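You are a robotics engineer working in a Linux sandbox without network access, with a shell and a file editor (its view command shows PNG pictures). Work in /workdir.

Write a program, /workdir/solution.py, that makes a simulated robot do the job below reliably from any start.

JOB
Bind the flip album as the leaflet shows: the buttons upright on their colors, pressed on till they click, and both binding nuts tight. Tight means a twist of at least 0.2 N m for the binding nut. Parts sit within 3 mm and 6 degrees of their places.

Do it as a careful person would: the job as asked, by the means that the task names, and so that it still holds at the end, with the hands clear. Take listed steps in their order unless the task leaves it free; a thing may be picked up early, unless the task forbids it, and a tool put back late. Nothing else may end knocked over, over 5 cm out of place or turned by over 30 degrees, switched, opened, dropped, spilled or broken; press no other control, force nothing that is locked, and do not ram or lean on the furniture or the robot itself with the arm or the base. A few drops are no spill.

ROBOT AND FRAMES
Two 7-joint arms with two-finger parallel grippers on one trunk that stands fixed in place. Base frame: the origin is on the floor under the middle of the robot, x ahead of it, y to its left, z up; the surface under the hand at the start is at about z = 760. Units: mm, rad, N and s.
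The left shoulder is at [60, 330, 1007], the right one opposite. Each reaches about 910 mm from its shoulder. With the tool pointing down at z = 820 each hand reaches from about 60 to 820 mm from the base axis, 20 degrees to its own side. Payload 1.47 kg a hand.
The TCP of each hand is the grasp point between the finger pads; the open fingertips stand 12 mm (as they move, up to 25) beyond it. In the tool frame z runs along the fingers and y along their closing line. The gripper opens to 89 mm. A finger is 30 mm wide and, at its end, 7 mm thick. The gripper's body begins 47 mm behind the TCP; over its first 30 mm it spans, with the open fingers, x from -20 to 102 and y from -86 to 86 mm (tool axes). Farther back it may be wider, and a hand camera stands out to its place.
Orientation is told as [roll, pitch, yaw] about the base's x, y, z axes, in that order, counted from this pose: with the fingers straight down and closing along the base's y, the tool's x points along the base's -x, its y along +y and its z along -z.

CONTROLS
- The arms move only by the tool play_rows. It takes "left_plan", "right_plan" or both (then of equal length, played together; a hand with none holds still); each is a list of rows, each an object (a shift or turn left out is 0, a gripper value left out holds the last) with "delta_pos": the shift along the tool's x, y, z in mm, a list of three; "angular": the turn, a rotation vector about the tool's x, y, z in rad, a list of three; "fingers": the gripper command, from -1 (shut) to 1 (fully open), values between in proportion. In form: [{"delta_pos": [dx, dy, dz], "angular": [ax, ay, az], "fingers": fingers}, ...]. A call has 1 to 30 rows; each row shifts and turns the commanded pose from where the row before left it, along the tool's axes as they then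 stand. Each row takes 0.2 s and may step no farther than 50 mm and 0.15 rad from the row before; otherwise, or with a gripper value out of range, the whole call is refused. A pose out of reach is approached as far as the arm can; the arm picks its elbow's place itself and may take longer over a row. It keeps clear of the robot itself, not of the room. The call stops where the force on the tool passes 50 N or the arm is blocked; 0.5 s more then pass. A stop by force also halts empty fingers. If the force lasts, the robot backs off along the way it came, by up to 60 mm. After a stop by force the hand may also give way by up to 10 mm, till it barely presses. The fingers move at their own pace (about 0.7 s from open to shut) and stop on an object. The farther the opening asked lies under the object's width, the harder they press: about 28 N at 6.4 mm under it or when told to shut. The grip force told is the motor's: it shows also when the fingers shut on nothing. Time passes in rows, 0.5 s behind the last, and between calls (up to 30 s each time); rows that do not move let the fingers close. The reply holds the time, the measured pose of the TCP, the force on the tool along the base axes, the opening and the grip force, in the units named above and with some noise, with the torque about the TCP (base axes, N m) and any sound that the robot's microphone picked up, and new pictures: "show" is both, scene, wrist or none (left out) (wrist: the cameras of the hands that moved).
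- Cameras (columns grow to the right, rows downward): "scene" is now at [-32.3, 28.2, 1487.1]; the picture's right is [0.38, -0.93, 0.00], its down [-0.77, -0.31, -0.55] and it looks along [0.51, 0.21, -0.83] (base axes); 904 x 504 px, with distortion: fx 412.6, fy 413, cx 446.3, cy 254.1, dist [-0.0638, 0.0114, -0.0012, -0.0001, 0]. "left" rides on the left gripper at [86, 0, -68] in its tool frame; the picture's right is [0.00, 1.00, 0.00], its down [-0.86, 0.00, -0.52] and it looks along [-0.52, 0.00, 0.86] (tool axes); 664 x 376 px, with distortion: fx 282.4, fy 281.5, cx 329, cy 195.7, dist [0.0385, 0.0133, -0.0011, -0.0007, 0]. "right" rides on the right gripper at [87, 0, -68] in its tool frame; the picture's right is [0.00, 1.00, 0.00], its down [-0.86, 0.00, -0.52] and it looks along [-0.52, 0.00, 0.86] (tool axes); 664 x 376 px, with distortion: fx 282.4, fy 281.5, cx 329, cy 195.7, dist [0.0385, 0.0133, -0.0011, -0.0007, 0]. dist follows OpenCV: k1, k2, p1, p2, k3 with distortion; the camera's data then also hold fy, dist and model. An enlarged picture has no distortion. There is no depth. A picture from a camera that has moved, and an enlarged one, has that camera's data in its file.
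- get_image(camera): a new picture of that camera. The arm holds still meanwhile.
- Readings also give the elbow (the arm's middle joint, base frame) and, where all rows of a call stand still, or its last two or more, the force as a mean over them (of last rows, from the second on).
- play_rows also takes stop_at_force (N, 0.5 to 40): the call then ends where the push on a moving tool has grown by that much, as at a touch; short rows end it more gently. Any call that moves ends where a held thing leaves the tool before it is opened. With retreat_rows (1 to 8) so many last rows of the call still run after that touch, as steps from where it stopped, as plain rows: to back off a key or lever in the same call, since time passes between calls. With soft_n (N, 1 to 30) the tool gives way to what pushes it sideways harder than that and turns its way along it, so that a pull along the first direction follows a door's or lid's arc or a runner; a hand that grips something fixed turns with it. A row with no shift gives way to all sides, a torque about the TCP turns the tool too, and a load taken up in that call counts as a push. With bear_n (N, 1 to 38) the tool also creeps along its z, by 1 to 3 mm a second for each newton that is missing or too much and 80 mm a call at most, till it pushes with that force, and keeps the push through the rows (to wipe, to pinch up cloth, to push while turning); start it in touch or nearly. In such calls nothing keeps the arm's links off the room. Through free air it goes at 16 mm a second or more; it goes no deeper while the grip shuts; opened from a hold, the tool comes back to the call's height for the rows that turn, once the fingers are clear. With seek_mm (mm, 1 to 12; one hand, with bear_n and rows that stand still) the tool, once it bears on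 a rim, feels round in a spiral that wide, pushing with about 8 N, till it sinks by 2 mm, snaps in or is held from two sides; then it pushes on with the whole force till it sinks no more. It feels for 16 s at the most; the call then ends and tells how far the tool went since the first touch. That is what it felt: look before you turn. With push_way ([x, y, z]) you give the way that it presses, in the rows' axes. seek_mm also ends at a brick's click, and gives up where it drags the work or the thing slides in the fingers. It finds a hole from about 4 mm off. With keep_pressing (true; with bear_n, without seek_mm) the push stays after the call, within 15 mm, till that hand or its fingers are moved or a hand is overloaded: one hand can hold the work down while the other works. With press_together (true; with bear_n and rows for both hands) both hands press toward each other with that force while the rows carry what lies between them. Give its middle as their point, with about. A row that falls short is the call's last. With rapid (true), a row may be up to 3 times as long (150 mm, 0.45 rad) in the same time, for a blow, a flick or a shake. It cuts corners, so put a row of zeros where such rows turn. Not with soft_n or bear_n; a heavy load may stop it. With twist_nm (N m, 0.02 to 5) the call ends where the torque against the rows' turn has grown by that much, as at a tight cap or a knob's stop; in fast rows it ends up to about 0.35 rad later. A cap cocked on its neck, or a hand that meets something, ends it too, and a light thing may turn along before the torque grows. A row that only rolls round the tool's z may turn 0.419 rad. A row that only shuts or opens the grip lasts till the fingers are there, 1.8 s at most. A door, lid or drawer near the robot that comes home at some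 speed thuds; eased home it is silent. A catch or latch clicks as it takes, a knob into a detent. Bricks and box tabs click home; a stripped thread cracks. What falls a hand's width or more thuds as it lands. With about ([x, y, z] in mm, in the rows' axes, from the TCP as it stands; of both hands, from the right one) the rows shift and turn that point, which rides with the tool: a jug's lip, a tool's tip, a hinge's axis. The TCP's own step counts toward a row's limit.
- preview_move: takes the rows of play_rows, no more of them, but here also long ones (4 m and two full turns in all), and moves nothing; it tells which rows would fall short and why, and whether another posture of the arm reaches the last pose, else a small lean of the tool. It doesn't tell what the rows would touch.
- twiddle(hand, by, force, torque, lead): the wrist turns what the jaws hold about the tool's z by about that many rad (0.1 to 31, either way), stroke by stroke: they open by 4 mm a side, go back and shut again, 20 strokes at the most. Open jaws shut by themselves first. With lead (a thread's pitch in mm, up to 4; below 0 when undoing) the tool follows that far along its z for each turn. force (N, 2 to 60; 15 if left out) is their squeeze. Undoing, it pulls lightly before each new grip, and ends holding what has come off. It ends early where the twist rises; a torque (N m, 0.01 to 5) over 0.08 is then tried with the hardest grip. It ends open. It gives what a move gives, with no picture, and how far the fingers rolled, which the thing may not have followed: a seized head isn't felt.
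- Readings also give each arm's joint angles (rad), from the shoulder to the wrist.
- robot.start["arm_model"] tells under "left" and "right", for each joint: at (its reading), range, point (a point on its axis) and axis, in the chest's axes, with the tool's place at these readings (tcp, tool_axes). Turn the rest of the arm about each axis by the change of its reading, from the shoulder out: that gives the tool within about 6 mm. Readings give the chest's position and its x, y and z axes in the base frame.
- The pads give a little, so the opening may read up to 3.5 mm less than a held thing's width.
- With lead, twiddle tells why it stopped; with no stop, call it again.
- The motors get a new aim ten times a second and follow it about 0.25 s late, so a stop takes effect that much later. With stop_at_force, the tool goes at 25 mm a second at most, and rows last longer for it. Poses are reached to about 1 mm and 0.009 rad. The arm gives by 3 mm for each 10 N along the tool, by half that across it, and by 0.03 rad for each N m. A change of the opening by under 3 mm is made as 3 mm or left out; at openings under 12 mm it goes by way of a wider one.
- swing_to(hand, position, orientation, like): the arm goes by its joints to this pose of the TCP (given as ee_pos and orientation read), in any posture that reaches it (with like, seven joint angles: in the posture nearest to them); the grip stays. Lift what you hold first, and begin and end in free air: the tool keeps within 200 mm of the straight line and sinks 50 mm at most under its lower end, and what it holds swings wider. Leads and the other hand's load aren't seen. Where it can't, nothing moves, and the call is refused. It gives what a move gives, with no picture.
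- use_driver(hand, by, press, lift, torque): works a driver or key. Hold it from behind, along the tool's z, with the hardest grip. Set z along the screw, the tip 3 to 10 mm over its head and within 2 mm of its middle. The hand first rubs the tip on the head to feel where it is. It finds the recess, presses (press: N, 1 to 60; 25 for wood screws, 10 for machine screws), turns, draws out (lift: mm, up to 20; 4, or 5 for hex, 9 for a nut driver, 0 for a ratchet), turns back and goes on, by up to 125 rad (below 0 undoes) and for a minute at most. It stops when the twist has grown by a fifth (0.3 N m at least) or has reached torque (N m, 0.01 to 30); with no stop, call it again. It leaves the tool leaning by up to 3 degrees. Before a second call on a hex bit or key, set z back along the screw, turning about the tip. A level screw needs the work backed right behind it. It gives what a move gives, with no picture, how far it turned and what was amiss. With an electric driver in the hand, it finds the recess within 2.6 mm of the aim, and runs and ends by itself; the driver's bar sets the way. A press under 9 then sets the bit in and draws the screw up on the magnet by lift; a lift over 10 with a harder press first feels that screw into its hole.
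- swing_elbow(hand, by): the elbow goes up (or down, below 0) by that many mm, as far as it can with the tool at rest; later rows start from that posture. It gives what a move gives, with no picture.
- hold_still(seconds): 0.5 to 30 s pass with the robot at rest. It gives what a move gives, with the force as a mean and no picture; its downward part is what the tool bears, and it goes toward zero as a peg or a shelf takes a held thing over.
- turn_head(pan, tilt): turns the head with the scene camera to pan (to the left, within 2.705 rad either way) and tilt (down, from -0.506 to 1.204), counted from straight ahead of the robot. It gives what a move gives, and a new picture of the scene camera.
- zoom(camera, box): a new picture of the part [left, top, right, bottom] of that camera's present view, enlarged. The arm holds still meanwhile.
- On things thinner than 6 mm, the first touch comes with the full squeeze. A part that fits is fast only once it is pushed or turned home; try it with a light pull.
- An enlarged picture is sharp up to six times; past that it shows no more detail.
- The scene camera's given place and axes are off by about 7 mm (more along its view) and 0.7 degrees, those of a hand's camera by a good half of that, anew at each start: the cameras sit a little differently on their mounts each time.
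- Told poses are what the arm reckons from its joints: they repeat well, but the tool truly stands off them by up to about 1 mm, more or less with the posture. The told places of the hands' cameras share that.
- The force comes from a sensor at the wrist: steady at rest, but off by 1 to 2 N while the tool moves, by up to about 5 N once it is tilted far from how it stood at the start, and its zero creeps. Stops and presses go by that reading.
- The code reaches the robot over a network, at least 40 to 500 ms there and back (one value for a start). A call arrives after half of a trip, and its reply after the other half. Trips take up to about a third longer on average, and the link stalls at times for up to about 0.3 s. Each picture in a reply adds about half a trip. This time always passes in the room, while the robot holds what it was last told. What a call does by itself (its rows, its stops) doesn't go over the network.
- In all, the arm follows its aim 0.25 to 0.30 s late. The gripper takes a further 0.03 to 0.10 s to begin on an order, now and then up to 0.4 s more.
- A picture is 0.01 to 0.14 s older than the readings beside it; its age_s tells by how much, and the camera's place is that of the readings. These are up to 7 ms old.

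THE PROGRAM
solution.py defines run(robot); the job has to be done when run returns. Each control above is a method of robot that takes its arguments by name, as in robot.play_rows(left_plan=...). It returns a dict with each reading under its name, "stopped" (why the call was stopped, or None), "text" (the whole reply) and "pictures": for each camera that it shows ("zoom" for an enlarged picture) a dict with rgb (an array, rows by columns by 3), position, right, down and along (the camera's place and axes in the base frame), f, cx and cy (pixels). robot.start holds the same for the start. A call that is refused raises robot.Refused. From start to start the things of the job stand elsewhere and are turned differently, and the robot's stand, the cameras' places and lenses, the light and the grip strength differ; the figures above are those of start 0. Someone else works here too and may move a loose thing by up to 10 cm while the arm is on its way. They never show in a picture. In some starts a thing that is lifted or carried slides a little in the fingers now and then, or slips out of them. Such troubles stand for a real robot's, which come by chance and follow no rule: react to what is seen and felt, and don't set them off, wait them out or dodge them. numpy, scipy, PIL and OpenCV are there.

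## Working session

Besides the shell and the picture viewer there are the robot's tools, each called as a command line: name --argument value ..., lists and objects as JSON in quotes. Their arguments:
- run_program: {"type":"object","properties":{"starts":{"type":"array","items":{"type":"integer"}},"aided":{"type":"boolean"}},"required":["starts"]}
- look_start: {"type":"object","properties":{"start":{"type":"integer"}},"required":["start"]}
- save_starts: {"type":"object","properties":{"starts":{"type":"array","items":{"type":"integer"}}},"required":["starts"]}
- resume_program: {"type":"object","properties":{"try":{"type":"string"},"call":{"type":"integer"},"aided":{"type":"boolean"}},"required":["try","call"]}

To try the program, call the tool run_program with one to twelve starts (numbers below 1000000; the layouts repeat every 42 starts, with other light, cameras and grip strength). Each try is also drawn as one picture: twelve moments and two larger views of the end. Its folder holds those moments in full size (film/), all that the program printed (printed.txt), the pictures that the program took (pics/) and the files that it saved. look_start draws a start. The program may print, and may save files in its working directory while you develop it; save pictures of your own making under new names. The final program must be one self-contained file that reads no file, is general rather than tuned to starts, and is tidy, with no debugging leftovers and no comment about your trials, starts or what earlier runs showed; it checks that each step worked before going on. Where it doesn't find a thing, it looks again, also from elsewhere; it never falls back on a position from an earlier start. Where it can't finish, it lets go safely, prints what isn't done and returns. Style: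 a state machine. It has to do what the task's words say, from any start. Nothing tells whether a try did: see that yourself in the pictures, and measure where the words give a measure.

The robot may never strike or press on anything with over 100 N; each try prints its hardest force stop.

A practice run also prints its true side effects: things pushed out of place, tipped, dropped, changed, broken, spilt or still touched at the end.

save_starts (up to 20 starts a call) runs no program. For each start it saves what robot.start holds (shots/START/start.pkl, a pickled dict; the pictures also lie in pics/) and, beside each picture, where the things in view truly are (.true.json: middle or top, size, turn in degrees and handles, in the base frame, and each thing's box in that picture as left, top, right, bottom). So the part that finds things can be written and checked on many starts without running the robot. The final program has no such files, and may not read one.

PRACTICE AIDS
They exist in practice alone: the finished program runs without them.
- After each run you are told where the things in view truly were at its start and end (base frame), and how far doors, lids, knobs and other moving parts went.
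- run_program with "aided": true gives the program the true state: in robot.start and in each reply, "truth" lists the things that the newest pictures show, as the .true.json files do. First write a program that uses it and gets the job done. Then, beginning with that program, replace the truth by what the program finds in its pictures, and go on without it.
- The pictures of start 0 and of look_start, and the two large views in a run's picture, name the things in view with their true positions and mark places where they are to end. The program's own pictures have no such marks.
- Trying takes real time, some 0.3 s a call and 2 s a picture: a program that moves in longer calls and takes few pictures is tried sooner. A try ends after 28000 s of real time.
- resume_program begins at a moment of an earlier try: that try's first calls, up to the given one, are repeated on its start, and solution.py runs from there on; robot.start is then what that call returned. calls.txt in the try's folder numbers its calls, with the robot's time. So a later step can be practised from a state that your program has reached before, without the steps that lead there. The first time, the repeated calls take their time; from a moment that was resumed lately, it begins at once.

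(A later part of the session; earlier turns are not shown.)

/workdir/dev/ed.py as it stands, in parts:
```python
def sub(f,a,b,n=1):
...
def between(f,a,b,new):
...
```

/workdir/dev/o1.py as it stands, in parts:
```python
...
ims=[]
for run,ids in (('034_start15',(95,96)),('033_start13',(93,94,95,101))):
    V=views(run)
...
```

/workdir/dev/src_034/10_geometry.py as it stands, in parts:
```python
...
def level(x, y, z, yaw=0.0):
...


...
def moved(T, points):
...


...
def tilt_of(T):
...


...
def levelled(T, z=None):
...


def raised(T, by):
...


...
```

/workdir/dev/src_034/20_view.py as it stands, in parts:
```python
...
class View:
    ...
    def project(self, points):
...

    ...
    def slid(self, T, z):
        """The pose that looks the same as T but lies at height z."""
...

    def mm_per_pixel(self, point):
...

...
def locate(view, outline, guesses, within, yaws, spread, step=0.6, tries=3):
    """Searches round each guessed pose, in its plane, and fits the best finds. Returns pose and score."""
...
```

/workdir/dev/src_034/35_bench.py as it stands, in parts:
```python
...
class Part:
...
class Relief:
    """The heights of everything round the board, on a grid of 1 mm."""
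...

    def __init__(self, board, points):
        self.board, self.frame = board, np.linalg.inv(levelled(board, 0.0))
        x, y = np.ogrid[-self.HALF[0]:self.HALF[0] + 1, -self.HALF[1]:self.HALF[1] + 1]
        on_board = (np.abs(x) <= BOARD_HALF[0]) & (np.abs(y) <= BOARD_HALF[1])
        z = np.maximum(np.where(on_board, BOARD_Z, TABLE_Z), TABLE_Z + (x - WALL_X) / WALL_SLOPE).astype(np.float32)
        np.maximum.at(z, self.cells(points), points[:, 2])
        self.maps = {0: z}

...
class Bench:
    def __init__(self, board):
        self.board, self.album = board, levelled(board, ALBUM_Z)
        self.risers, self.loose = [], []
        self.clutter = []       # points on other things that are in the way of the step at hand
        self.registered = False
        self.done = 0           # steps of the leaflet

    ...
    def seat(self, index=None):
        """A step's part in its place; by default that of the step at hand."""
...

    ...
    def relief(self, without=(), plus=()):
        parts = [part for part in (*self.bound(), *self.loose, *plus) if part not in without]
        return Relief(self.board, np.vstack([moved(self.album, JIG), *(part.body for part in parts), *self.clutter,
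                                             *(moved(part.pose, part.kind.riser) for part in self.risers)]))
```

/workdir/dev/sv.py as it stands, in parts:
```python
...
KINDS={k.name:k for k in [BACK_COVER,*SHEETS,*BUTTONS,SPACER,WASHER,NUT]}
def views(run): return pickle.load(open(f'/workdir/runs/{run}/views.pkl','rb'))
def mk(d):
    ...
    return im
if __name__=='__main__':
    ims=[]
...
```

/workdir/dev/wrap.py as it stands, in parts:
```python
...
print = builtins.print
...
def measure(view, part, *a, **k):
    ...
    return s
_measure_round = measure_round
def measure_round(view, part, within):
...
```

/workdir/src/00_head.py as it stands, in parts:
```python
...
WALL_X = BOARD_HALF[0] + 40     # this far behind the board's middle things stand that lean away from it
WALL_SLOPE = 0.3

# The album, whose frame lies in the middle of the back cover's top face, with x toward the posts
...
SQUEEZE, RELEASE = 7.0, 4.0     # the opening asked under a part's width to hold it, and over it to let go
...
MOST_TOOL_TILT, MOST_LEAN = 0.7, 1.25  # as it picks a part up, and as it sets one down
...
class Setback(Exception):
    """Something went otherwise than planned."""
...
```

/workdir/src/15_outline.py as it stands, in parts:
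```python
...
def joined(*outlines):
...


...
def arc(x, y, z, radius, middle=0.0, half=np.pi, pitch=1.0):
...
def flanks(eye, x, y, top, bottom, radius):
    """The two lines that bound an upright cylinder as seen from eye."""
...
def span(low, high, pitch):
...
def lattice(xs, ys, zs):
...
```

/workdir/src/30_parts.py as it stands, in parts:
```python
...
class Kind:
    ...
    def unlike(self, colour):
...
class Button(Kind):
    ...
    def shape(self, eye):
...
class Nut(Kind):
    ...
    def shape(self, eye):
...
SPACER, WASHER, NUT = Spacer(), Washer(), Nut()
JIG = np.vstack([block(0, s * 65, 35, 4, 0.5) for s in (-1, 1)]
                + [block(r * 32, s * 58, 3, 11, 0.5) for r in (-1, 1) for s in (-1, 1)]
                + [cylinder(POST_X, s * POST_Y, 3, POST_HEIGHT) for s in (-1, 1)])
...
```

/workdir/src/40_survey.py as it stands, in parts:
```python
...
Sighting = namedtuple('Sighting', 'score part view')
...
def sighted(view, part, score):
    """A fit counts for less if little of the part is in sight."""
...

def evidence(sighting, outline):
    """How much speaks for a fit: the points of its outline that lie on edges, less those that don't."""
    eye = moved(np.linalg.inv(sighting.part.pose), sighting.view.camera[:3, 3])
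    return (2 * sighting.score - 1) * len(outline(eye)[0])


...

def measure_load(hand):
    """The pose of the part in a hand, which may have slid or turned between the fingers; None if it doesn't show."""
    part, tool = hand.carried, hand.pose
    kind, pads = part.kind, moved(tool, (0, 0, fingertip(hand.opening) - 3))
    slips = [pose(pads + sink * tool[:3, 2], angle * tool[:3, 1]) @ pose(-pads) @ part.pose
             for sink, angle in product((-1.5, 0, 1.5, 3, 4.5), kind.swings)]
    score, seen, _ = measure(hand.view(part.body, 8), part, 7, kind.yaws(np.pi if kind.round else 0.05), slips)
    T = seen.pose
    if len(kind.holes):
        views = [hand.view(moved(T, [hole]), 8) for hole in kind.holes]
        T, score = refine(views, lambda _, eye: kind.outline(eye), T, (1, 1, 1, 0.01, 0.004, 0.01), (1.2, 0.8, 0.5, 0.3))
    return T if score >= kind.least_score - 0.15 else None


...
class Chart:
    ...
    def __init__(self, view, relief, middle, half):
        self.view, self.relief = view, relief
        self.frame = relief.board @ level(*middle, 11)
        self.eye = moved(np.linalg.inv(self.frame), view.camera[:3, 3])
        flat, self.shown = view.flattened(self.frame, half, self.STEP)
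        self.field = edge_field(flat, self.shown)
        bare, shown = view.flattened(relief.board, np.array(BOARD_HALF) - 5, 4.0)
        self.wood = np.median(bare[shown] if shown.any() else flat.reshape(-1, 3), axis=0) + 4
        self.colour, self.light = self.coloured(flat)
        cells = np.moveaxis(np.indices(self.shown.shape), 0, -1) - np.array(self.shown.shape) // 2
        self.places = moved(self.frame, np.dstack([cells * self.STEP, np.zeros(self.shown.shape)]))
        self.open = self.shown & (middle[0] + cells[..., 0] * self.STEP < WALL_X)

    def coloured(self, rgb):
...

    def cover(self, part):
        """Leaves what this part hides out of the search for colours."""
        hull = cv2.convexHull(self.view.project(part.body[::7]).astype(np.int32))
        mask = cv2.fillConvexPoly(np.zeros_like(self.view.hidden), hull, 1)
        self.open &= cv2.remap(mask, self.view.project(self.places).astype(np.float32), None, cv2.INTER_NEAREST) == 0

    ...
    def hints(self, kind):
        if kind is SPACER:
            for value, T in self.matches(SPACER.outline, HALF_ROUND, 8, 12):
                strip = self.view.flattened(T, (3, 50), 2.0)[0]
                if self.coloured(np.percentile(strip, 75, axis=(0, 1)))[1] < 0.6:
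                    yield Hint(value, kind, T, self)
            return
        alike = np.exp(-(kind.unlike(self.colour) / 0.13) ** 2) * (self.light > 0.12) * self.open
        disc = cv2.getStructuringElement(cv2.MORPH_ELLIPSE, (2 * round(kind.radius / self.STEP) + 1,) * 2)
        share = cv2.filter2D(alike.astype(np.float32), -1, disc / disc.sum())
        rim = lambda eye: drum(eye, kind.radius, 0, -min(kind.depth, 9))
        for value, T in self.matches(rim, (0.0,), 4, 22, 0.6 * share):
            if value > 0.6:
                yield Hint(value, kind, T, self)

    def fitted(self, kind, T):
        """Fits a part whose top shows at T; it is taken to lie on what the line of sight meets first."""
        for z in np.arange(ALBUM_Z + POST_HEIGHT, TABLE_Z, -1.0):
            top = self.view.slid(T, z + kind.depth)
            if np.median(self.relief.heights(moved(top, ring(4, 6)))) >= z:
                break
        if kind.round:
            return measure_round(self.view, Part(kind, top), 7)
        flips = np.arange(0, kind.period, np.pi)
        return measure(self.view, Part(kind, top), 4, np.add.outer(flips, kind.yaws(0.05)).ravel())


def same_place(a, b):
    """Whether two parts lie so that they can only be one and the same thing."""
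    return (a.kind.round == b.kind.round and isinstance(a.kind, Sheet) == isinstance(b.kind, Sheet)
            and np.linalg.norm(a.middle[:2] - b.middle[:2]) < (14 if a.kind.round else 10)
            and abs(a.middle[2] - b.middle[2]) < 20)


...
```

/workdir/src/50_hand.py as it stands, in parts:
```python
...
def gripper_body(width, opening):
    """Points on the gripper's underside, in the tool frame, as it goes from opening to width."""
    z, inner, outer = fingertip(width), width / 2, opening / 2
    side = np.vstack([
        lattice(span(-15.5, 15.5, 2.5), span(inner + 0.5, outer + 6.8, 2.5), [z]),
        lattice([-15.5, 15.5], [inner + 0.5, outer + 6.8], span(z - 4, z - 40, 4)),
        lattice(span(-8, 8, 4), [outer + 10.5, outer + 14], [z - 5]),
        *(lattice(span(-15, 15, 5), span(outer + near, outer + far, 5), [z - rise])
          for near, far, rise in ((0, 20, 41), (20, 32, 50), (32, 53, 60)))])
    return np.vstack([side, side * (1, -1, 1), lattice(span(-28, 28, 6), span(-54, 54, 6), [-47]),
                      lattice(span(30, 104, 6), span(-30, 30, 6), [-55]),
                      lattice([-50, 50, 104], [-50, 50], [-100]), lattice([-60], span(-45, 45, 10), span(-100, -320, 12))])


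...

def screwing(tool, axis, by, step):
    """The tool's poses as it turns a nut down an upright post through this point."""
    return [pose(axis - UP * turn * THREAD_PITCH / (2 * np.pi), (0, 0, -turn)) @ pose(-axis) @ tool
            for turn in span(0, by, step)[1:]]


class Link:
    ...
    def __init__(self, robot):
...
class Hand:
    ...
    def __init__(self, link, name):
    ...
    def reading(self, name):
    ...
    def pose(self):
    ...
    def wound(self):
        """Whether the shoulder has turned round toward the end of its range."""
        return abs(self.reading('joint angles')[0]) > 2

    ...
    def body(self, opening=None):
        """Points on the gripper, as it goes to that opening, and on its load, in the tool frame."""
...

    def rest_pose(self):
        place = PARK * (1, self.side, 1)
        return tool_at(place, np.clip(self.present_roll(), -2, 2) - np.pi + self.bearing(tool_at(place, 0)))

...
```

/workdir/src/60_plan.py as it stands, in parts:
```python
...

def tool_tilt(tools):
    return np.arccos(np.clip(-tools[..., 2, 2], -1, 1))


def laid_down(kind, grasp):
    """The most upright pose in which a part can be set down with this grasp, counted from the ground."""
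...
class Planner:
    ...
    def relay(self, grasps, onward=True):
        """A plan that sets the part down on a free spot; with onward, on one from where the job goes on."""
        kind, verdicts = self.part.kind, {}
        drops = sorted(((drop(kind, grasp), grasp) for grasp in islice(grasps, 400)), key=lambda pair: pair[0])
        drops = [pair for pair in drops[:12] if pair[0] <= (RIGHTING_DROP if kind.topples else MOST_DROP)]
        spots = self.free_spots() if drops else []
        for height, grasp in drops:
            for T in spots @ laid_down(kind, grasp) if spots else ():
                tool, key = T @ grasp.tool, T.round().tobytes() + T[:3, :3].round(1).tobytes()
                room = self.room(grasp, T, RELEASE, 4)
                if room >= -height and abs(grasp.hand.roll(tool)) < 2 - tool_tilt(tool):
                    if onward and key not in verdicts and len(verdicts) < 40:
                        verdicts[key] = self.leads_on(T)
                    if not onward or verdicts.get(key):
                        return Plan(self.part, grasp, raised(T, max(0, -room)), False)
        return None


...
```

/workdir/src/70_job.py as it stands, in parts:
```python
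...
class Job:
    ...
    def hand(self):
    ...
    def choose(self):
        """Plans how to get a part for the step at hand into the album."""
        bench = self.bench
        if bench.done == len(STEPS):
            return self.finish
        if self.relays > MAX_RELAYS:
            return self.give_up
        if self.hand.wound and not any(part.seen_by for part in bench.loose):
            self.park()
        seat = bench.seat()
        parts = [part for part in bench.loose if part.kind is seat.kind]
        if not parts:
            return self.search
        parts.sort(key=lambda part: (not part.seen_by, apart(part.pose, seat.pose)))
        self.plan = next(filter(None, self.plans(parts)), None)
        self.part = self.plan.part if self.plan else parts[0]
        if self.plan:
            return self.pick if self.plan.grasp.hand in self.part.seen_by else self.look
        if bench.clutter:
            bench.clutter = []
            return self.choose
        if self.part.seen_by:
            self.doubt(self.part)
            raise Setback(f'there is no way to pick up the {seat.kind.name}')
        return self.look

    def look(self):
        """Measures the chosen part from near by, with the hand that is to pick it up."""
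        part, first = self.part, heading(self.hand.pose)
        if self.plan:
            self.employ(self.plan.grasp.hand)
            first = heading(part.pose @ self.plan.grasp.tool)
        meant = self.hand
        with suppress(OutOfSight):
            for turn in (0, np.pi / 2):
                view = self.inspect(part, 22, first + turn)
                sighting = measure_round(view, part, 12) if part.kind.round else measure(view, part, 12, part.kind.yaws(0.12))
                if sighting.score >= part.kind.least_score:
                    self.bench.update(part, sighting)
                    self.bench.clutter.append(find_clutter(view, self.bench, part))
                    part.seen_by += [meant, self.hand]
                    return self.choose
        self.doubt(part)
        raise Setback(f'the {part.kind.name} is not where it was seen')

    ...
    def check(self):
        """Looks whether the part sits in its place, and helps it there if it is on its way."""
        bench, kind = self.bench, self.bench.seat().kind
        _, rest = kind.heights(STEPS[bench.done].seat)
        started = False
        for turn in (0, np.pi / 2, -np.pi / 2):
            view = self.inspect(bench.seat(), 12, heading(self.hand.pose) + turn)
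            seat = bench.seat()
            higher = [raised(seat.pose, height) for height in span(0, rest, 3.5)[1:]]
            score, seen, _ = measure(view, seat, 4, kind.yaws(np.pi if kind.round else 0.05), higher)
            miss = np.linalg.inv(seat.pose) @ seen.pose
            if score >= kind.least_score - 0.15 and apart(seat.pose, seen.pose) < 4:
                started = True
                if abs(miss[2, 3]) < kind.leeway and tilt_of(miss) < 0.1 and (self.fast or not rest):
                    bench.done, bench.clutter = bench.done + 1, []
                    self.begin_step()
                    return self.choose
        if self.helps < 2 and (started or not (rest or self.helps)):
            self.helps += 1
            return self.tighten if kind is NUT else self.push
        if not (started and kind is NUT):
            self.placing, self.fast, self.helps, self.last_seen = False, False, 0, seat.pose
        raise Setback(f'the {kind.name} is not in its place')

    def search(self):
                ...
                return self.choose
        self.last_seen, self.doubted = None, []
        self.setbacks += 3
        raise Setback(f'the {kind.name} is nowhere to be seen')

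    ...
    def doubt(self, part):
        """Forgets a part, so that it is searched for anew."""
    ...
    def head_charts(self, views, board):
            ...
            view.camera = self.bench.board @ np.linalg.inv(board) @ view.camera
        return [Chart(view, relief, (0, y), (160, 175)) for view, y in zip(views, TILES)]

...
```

View /workdir/pics/m.png

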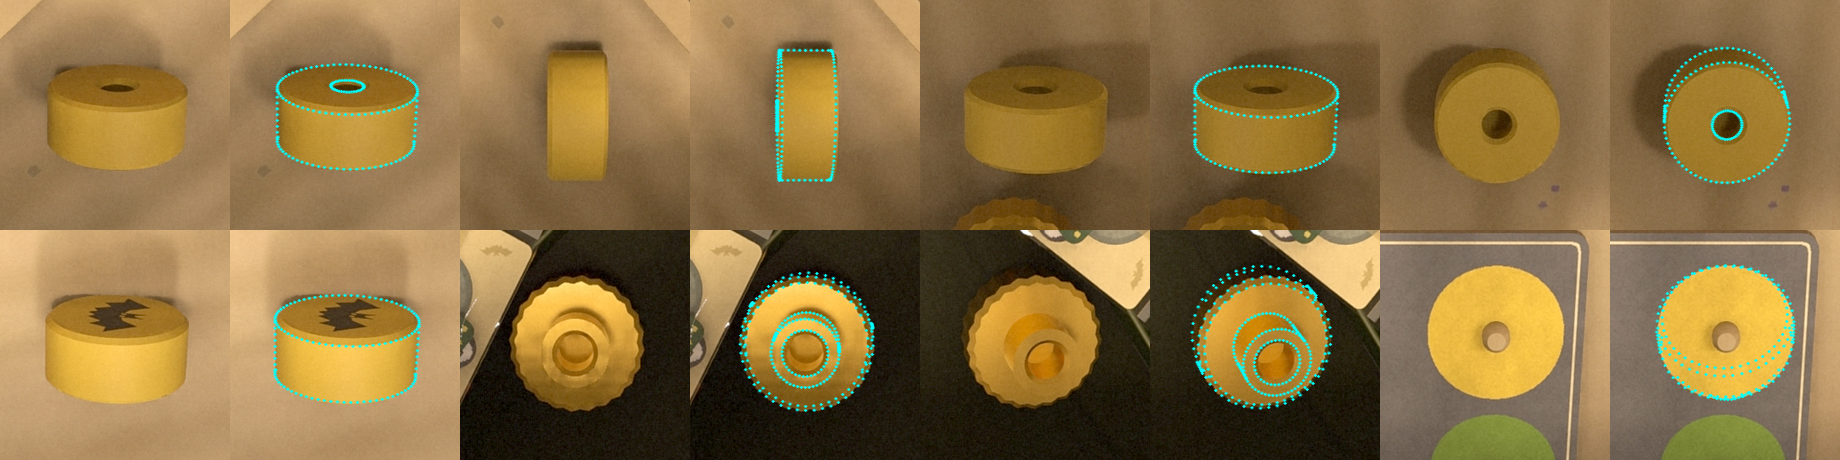

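```bash
cd /workdir; PYTHONPATH=dev python - <<'E'
from ed import *
between('40_survey.py','def evidence(','def measure_load(','''def measure_overturned(view, part, within):
    """Fits a nut or a button that lies on its side or upside down, within so many mm of this part's place."""
    kind, ground, fits = part.kind, part.body[:, 2].min(), []
    for tilt, yaws in product(kind.topples, np.split(span(0.1, 2 * np.pi - 0.1, 0.2), 4)):
        lying = pose(turn=(0, tilt, 0)) @ level(0, 0, kind.depth / 2)

        def outline(eye):
            points, tangents = kind.shape(moved(np.linalg.inv(lying), eye))
            return moved(lying, points), tangents @ lying[:3, :3].T

        guess = view.slid(level(*part.middle), ground - moved(lying, kind.body)[:, 2].min())
        T, score = locate(view, outline, [guess], within, yaws, (2, 2, 2, 0.03, 0.03, 0.1),
                          max(0.5, 1.3 * view.mm_per_pixel(part.middle)), tries=2)
        rests = abs(T[2, 3] - guess[2, 3]) < 8 and tilt_of(T) < 0.3
        fits.append(sighted(view, Part(kind, T @ lying), score * rests))
    return max(fits, key=lambda fit: evidence(fit, kind.shape))


def evidence(sighting, outline):
    """How much speaks for a fit: the points of its outline that lie on edges, less those that don't."""
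    eye = moved(np.linalg.inv(sighting.part.pose), sighting.view.camera[:3, 3])
    return (2 * sighting.score - 1) * len(outline(eye)[0])


def measure_loose(view, part, within):
    """Fits a loose part within so many mm of its place; a round one may have any turn, or be overturned."""
    kind = part.kind
    if tilt_of(part.pose) > MOST_TOOL_TILT:
        part = Part(kind, raised(view.slid(level(*part.middle), part.body[:, 2].min() + kind.depth / 2), kind.depth / 2))
    upright = measure(view, part, within, kind.yaws(np.pi if kind.round else 0.12))
    if not kind.topples:
        return upright
    overturned = measure_overturned(view, part, within + 6)
    return overturned if evidence(overturned, kind.shape) > evidence(upright, kind.outline) else upright


''')
between('40_survey.py','''        if kind.round:
            return measure_round''','''        flips = ''','''        if kind.round:
            upright = measure(self.view, Part(kind, top), 7, kind.yaws(np.pi))
            return self.overturned(Part(kind, top)) if kind.topples and upright.score < kind.least_score else upright
''')
sub('40_survey.py','''def same_place(a, b):''','''    def overturned(self, part):
        """Fits an overturned part. From afar much else looks like that, so its colour has to agree, and it is never sure."""
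        score, part, view = measure_overturned(self.view, part, 13)
        uv = np.clip(view.project(part.body[::5]), 0, view.size - 1).astype(int)
        alike = self.alike(part.kind, *self.coloured(view.rgb[uv[:, 1], uv[:, 0]])).mean() > 0.4
        return Sighting(min(score, part.kind.least_score) * alike, part, view)


def same_place(a, b):''')
sub('40_survey.py',"""ravel())


    def overturned""","""ravel())

    def overturned""")
sub('40_survey.py',"alike = np.exp(-(kind.unlike(self.colour) / 0.13) ** 2) * (self.light > 0.12) * self.open","alike = self.alike(kind, self.colour, self.light) * self.open")
sub('40_survey.py',"    def cover(self, part):",'''    @staticmethod
    def alike(kind, colour, light):
        return np.exp(-(kind.unlike(colour) / 0.13) ** 2) * (light > 0.12)

    def cover(self, part):''')
sub('70_job.py',"measure_round(view, part, 12) if part.kind.round else measure(view, part, 12, part.kind.yaws(0.12))","measure_loose(view, part, 12)")
sub('/workdir/dev/wrap.py','measure_round','measure_loose',0)
# ---- wall
sub('00_head.py',"WALL_SLOPE = 0.3\n","WALL_SLOPE, WALL_GAPS = 0.3, 40.0  # and between them there are gaps that deep\n")
sub('35_bench.py',"""    def __init__(self, board, points):
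        self.board, self.frame = board, np.linalg.inv(levelled(board, 0.0))""","""    def __init__(self, board, wall, points):
        self.board, self.wall, self.frame = board, wall, np.linalg.inv(levelled(board, 0.0))""")
sub('35_bench.py',"TABLE_Z + (x - WALL_X) / WALL_SLOPE)","TABLE_Z + (x - wall) / WALL_SLOPE)")
sub('35_bench.py',"        self.registered = False\n","        self.wall = WALL_X      # is set back where the step at hand can't be done otherwise\n        self.registered = False\n")
between('35_bench.py',"        return Relief(self.board, np.vstack(",None,"""        risers = [moved(part.pose, part.kind.riser) for part in self.risers]
        return Relief(self.board, self.wall,
                      np.vstack([moved(self.album, JIG), *(part.body for part in parts), *risers, *self.clutter]))


""")
sub('40_survey.py',"self.STEP < WALL_X)","self.STEP < relief.wall)")
sub('70_job.py',"(0, y), (160, 175))","(0, y), (relief.wall + 6, 175))")
sub('70_job.py',"""        if bench.clutter:
            bench.clutter = []
            return self.choose
        if self.part.seen_by:
            self.doubt(self.part)
            raise Setback(f'there is no way to pick up the {seat.kind.name}')
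        return self.look
""","""        if not self.part.seen_by:
            return self.look
        if bench.wall == WALL_X:
            bench.wall, self.part.seen_by = WALL_X + WALL_GAPS, []
        elif bench.clutter:
            bench.clutter = []
        else:
            self.doubt(self.part)
            raise Setback(f'there is no way to pick up the {seat.kind.name}')
        return self.choose
""")
sub('70_job.py',"bench.done, bench.clutter = bench.done + 1, []","bench.done, bench.clutter, bench.wall = bench.done + 1, [], WALL_X")
sub('70_job.py',"self.last_seen, self.doubted = None, []\n","self.last_seen, self.doubted, bench.wall = None, [], WALL_X + WALL_GAPS\n")
# ---- arm
sub('50_hand.py',"""        lattice(span(-8, 8, 4), [outer + 10.5""","""        lattice([-15.5, 15.5], span(inner + 0.5, outer + 20, 5), span(z - 44, -47, 5)),
        lattice(span(-8, 8, 4), [outer + 10.5""")
sub('50_hand.py','''        """Whether the shoulder has turned round toward the end of its range."""
        return abs(self.reading('joint angles')[0]) > 2''','''        """Whether the shoulder or the forearm has turned round toward the end of its range."""
        return np.abs(self.reading('joint angles'))[[0, 4]].max() > 2''')
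sub('60_plan.py',"""                tool, key = T @ grasp.tool, T.round().tobytes() + T[:3, :3].round(1).tobytes()
                room = self.room(grasp, T, RELEASE, 4)
                if room >= -height and abs(grasp.hand.roll(tool)) < 2 - tool_tilt(tool):
""","""                room = self.room(grasp, T, RELEASE, 4) if grasp.hand.at_ease(T @ grasp.tool) else -np.inf
                key = T.round(1).tobytes()
                if room >= -height:
""")
sub('50_hand.py',"    def rest_pose(self):",'''    def at_ease(self, tool):
        """Whether the wrist stays well within its range; it allows a steep lean only toward the side."""
        roll = abs(self.roll(tool))
        return roll < 2.1 and (roll > 1.45 or tool_tilt(tool) < MOST_TOOL_TILT)

    def rest_pose(self):''')
sub('60_plan.py','''def tool_tilt(tools):
    return np.arccos(np.clip(-tools[..., 2, 2], -1, 1))


''','')
sub('50_hand.py','def screwing(','''def tool_tilt(tools):
    return np.arccos(np.clip(-tools[..., 2, 2], -1, 1))


def screwing(''')
E
cat > dev/o2.py <<'E'
from sv import *
TRUE={'035_start15':dict(H=(18,19,79,89,91),T=(20,81,93,17),S=(90,),I=(80,92,99,105,143,149)),'035_start5':dict(S=(6,24),H=(10,)),'035_start2':dict(S=(6,26),I=(23,),L=(24,25)),'034_start15':dict(I=(95,96)),'033_start13':dict(I=(94,95,101))}
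FALSE=(28,29,31,32,41,49,50,61,62,64,65,68,70,71,83,84,86,95,96,116,117,119,122)
D=[]
for run,g in TRUE.items():
    V=views(run)
    for lab,ids in g.items():
        for i in ids: D.append((lab,run[2:4]+run[9:]+'#'+str(i),mk(V[i]),Part(KINDS[V[i]['kind']],raised(V[i]['T'][0],-2.8*(run[2]!='5')))))
V=views('035_start15'); F=[(i,mk(V[i]),Part(KINDS[V[i]['kind']],V[i]['T'][0])) for i in FALSE]
def run(false=True):
    out=[]
    for lab,name,v,p in sorted(D,key=lambda d:(d[3].kind is NUT,d[0])):
        s=measure_loose(v,p,12); T=s.part.pose; e=moved(np.linalg.inv(T),v.camera[:3,3]); t=tilt_of(T)
        got='U' if t<0.7 else 'L' if t<1.25 else 'I' if t>2.5 else 'S' if lab=='S' else 'T' if e[2]>-5 else 'H'
        out.append(f'{p.kind.name[0]}{lab}{"" if got==lab else "!"+got} {s.score:.2f}')
    print(' '.join(out))
    if false: print('false',' '.join(f'{measure_loose(v,p,12).score:.2f}' for i,v,p in F))
if __name__=='__main__':
    var=sys.argv[1]
    if var!='A':
        def hidden(points,eye,drums,steps):
            rays = (eye - points) / np.linalg.norm(eye - points, axis=1, keepdims=True)
            x, y, z = (points + steps[:, None, None] * rays).T
            return np.any([(np.hypot(x, y) < radius) & (z < top) & (z > bottom) for radius, top, bottom in drums], axis=(0, 2))
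        st=np.r_[0.5,1,span(1.6,26,1.5)]
        def sil(o,eye,drums):
            k=~hidden(o[0],eye,drums,np.r_[st,-st]); return o[0][k],o[1][k]
        def bshape(self,eye):
            o=sil(joined(arc(0,0,0,10.2),arc(0,0,-0.8,11),arc(0,0,-9.6,11),arc(0,0,-10,10.6),flanks(eye,0,0,-0.8,-9.6,11)),eye,[(10.93,-0.8,-9.6),(10.15,0,-10)])
            return joined(o,arc(0,0,-9.2,2.7,pitch=0.5)) if eye[2]<-25 else o
        def nshape(self,eye):
            o=sil(joined(self.rims,flanks(eye,0,0,-1,-8.2,12.5),flanks(eye,0,0,-9,-18,6)),eye,[(12,-1,-8.2),(11,0,-9),(5.9,-9,-18)])
            return joined(o,arc(0,0,-18,4.05,pitch=0.7),arc(0,0,-18,6,pitch=0.7)) if eye[2]<-30 else o
        Button.shape,Nut.shape=bshape,nshape
    run()
E
cd dev; export OMP_NUM_THREADS=1; (python o2.py A > /tmp/a.txt 2>&1 & python o2.py B > /tmp/b.txt 2>&1; wait); cat /tmp/a.txt /tmp/b.txt
```

```text
pH!T 0.79 pH 0.65 pH 0.68 bH!T 0.73 bH!T 0.72 pH!T 0.78 pI 0.91 bI 0.93 bS 0.78 pT 0.72 pT 0.75 bT 0.79 pT 0.52 nI 0.81 nI 0.74 nI 0.85 nI 0.77 nI 0.73 nI 0.71 nI 0.76 nI 0.73 nI 0.75 nI 0.71 nL 0.69 nL 0.80 nS 0.68 nS 0.77 nS 0.69 nS 0.76
false 0.49 0.52 0.46 0.61 0.51 0.40 0.62 0.45 0.40 0.60 0.48 0.40 0.61 0.44 0.22 0.36 0.32 0.29 0.32 0.46 0.48 0.46 0.45
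pH 0.84 pH!T 0.85 pH!T 0.85 bH 0.76 bH 0.74 pH 0.80 pI 0.95 bI 0.92 bS 0.59 pT 0.94 pT 0.88 bT 0.89 pT!H 0.67 nI 0.83 nI!U 0.85 nI 0.84 nI!U 0.84 nI 0.71 nI 0.76 nI 0.79 nI 0.71 nI 0.74 nI!U 0.87 nL 0.71 nL 0.86 nS 0.74 nS 0.76 nS 0.77 nS 0.74
false 0.33 0.36 0.39 0.47 0.33 0.47 0.37 0.34 0.40 0.54 0.45 0.40 0.48 0.48 0.32 0.34 0.30 0.33 0.50 0.65 0.66 0.70 0.67
```

```bash
cd /workdir; ls; ls dev; wc -l src/*; cat build.sh; cat src/00_head* src/10_geometry* src/15_outline*
```

```text
build.sh
dev
pics
runs
shots
solution.py
src
start0
b1.py
base.py
c1.py
c2.py
c3.py
c4.py
c5.py
c6.py
calib_joint.pkl
calib_page.pkl
coax.py
e0.npy
e_cam.npy
e_ee.npy
ed.py
exp_flip.py
exp_nut.py
exp_off.py
exp_reach.py
exp_tilt.py
fit0.py
g1.py
h1.py
h2.py
ins.py
k1.py
lg.sh
lib.py
mont.py
n1.py
n2.py
n3.py
nuth.py
o1.py
o2.py
ortho.py
p0.py
p1.py
p2.py
p3.py
p4.py
phys.py
phys0.py
phys2.py
phys3.py
phys4.py
phys5.py
phys6.py
s1.py
s2.py
s3.py
s4.py
sc.py
show.py
slides.py
src_033
src_034
sum.py
sv.py
t1.py
t2.py
t3.py
t4.py
t5.py
t6.py
tt.py
u1.py
u2.py
u3.py
u4.py
u5.py
u6.py
u7.py
u8.py
u9.py
v1.py
v2.py
v3.py
v4.py
v5.py
v6.py
v7.py
w1.py
w2.py
w3.py
w4.py
wrap.py
   71 src/00_head.py
   62 src/10_geometry.py
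   92 src/15_outline.py
  174 src/20_view.py
  223 src/30_parts.py
  104 src/35_bench.py
  267 src/40_survey.py
  334 src/50_hand.py
  129 src/60_plan.py
  455 src/70_job.py
 1911 total
#!/bin/bash
cd /workdir
cat src/[0-9]*.py > solution.py
[ "$1" = final ] || cat dev/wrap.py >> solution.py
python -c "import ast;ast.parse(open('solution.py').read())"
"""Binds the flip album as its leaflet shows.

The head camera finds the board and the parts on and round it. Each part is then measured with a hand
camera, picked up, measured again in the fingers, and put in its place under force control; a look at
the album confirms each step. A part that lies badly or out of the placing hand's reach is first set
down on a free spot of the board. Units: mm, rad, N and N m; poses are 4 x 4 matrices in the base frame.
"""
from collections import Counter, namedtuple
from contextlib import suppress
from functools import lru_cache
from itertools import combinations, islice, product

import cv2
import numpy as np
from scipy.spatial import cKDTree
from scipy.spatial.transform import Rotation

# The workplace
TABLE_Z = 760.0
BOARD_HALF = (114.4, 405.0)
BOARD_DEPTH = 6.0
BOARD_Z = TABLE_Z + BOARD_DEPTH
RISER_Z = BOARD_Z + 9           # pages, spacers and washers are laid out on risers
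CLUTTER_Z = TABLE_Z + 11        # the top of the flat things that lie on the table
WALL_X = BOARD_HALF[0] + 40     # this far behind the board's middle things stand that lean away from it
WALL_SLOPE, WALL_GAPS = 0.3, 40.0  # and between them there are gaps that deep

# The album, whose frame lies in the middle of the back cover's top face, with x toward the posts
ALBUM_Z = BOARD_Z + 14.8
POST_X, POST_Y, POST_HEIGHT = 20.0, 40.0, 53.1
PEG_X, PEG_HEIGHT, FIELD_RADIUS = -13.0, 4.4, 12.42
THREAD_PITCH, THREAD_LENGTH, NUT_TEETH = 1.0, 8.8, 24
NUT_ENTRY = 2.6                 # how far a nut slides over its post before the thread begins
NUT_RUN = 18.0                  # how far a nut is run down at a time
NUT_TWIST, LEAST_TWIST = 0.28, 0.23  # the twist that a nut is given, and the least that counts as tight

# The robot
SHOULDER = np.array([60.0, 330.0, 1007.0])
WRIST_LENGTH, SHOULDER_OFFSET, ARM_LENGTH = 247.0, 76.0, 630.0
MAX_ROLL = 2.7                  # of the last joint, either way
LOW_ELBOW = -0.7                # the second joint's angle under which reaching out would wind the shoulder round
POSTURE = (0.0, -0.7, -0.45, 2.18, -0.3, 1.5)  # of the first six joints at rest
GIVE = 0.5                      # of the arm along the tool, in mm for each N
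FULL_OPENING, LOOKING_OPENING = 89.0, 70.0
CAMERA_PLACE, CAMERA_TILT = (86.5, 0, -67.5), 0.544
UP = np.array([0.0, 0.0, 1.0])
DOWN = np.diag([-1.0, 1.0, -1.0, 1.0])
PARK = np.array([330.0, 540.0, 1060.0])

# Handling
SQUEEZE, RELEASE = 7.0, 4.0     # the opening asked under a part's width to hold it, and over it to let go
CLEARANCE = 10.0                # over everything on the way
LOWEST_TRAVEL = BOARD_Z + 26
MOST_TOOL_TILT, MOST_LEAN = 0.7, 1.25  # as it picks a part up, and as it sets one down
MOST_DROP, RIGHTING_DROP = 3.0, 12.0   # how far over the ground it lets go of a part, and of an overturned one
TOUCH, PUSH, PRESS = 3.0, 8.0, 28.0
MAKESHIFT = 10                  # the penalty of a hold that is only used when there is no other way
MAX_SETBACKS, MAX_RELAYS = 14, 10      # in one step of the leaflet

# Pictures
FAINTEST_EDGE, FAIR_EDGE, CLEAR_EDGE = 0.8, 3.0, 5.0


class Setback(Exception):
    """Something went otherwise than planned."""


class OutOfSight(Setback):
    """No hand camera can be brought to a place."""


# ---------------------------------------------------------------- poses (4 x 4, mm and rad)

def pose(place=(0, 0, 0), turn=(0, 0, 0)):
    """The pose with that origin, turned by that rotation vector."""
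    T = np.eye(4)
    T[:3, :3] = cv2.Rodrigues(np.array(turn, float))[0]
    T[:3, 3] = place
    return T


def level(x, y, z, yaw=0.0):
    return pose((x, y, z), (0, 0, yaw))


def shifted(T, by):
    return pose(by) @ T


def moved(T, points):
    return np.asarray(points, float) @ T[:3, :3].T + T[:3, 3]


def turn_of(T):
    return Rotation.from_matrix(T[:3, :3]).as_rotvec()


def yaw_of(T):
    """The turn about the vertical that is left once the lean of a z-up pose is taken out."""
    return np.arctan2(T[1, 0] - T[0, 1], T[0, 0] + T[1, 1])


def lean_of(T):
    """The level rotation vector that tips the vertical onto the pose's z."""
    return turn_of(T @ pose(turn=(0, 0, -yaw_of(T))))


def tilt_of(T):
    return np.arccos(np.clip(T[2, 2], -1, 1))


def wrapped(angle):
    return (angle + np.pi) % (2 * np.pi) - np.pi


def apart(A, B):
    """The level distance between two poses."""
    return np.hypot(*(A[:2, 3] - B[:2, 3]))


def levelled(T, z=None):
    return level(T[0, 3], T[1, 3], T[2, 3] if z is None else z, yaw_of(T))


def raised(T, by):
    return shifted(T, (0, 0, by))


def ring(radius, count):
    """Level vectors of that length, evenly all round."""
    return [radius * np.array([np.cos(a), np.sin(a), 0]) for a in np.arange(count) * 2 * np.pi / count]


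# ---------------------------------------------------------------- outlines (points, tangents) and solids

def joined(*outlines):
    return tuple(np.vstack(group) for group in zip(*outlines))


def line(a, b, pitch=2.0):
    a, b = np.array(a, float), np.array(b, float)
    length = np.linalg.norm(b - a)
    n = max(1, round(length / pitch))
    return a + (np.arange(n)[:, None] + 0.5) / n * (b - a), np.tile((b - a) / length, (n, 1))


def polygon(corners, pitch=0.55):
    points = np.array([(*map(float, corner.split(',')), 0) for corner in corners.split()])
    return joined(*(line(a, b, pitch) for a, b in zip(points, np.roll(points, 1, 0))))


def arc(x, y, z, radius, middle=0.0, half=np.pi, pitch=1.0):
    n = max(6, round(2 * half * radius / pitch))
    a = middle + half * (2 * (np.arange(n) + 0.5) / n - 1)
    return (np.c_[x + radius * np.cos(a), y + radius * np.sin(a), np.full(n, z)],
            np.c_[-np.sin(a), np.cos(a), np.zeros(n)])


def box(x, y, z, half_x, half_y, corner=3.0, pitch=2.0, eye=None, depth=0.0):
    """A level rectangle; with eye and depth, the silhouette of the block under it."""
    sides = []
    for s in (-1, 1):
        zx, zy = (z - depth * (eye is not None and s * (eye[k] - (x, y)[k]) > (half_x, half_y)[k]) for k in (0, 1))
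        sides += [line((x + s * half_x, y - half_y + corner, zx), (x + s * half_x, y + half_y - corner, zx), pitch),
                  line((x - half_x + corner, y + s * half_y, zy), (x + half_x - corner, y + s * half_y, zy), pitch)]
    return joined(*sides)


def facing(eye, x, y, radius):
    """The middle and the half width (angles) of the side of an upright cylinder that shows from eye."""
    away = np.hypot(eye[0] - x, eye[1] - y)
    return np.arctan2(eye[1] - y, eye[0] - x), np.arccos(min(0.99, radius / max(away, 1e-6)))


def flanks(eye, x, y, top, bottom, radius):
    """The two lines that bound an upright cylinder as seen from eye."""
    toward, half = facing(eye, x, y, radius)
    spots = [(x + radius * np.cos(toward + s * half), y + radius * np.sin(toward + s * half)) for s in (-1, 1)]
    return joined(*(line((*spot, top), (*spot, bottom), 1.0) for spot in spots))


def drum(eye, radius, top, bottom):
    """The silhouette of a cylinder about the z axis."""
    toward, half = facing(eye, 0, 0, radius)
    rims = [arc(0, 0, z, radius, toward + np.pi, np.pi - half) if shown else arc(0, 0, z, radius, toward, half)
            for z, shown in ((top, eye[2] > top), (bottom, eye[2] < bottom))]
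    return joined(*rims, flanks(eye, 0, 0, top, bottom, radius))


def knurl(z, radius, middle=0.0, half=np.pi):
    """A toothed rim about the z axis."""
    a = np.arange(2 * NUT_TEETH + 1) * np.pi / NUT_TEETH
    corners = radius * (1 - 0.045 * (np.arange(len(a)) % 2))[:, None] * np.c_[np.cos(a), np.sin(a), 0 * a] + (0, 0, z)
    sides, shown = np.diff(corners, axis=0), np.abs(wrapped(a[1:] - middle)) <= half
    return (corners[:-1] + sides / 2)[shown], (sides / np.linalg.norm(sides, axis=1, keepdims=True))[shown]


def unhidden(outline, eye, drums):
    """What shows of an outline from eye past these cylinders (radius, top, bottom) about the z axis."""
    points, tangents = outline
    rays = (eye - points) / np.linalg.norm(eye - points, axis=1, keepdims=True)
    x, y, z = (points + span(0.8, 26, 1.5)[:, None, None] * rays).T
    hidden = np.any([(np.hypot(x, y) < radius) & (z < top) & (z > bottom) for radius, top, bottom in drums], axis=(0, 2))
    return points[~hidden], tangents[~hidden]


def span(low, high, pitch):
    return np.linspace(low, high, int(np.ceil(abs(high - low) / pitch)) + 1)


def lattice(xs, ys, zs):
    return np.stack(np.meshgrid(xs, ys, zs), -1).reshape(-1, 3)


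def block(x, y, half_x, half_y, top, bottom=None):
    """Points that fill a block."""
    return lattice(span(x - half_x, x + half_x, 0.9), span(y - half_y, y + half_y, 0.9),
                   span(top, top if bottom is None else bottom, 3.0))


def cylinder(x, y, radius, top, bottom=None):
    points = block(x, y, radius, radius, top, bottom)
    return points[np.hypot(points[:, 0] - x, points[:, 1] - y) <= radius + 0.2]
```

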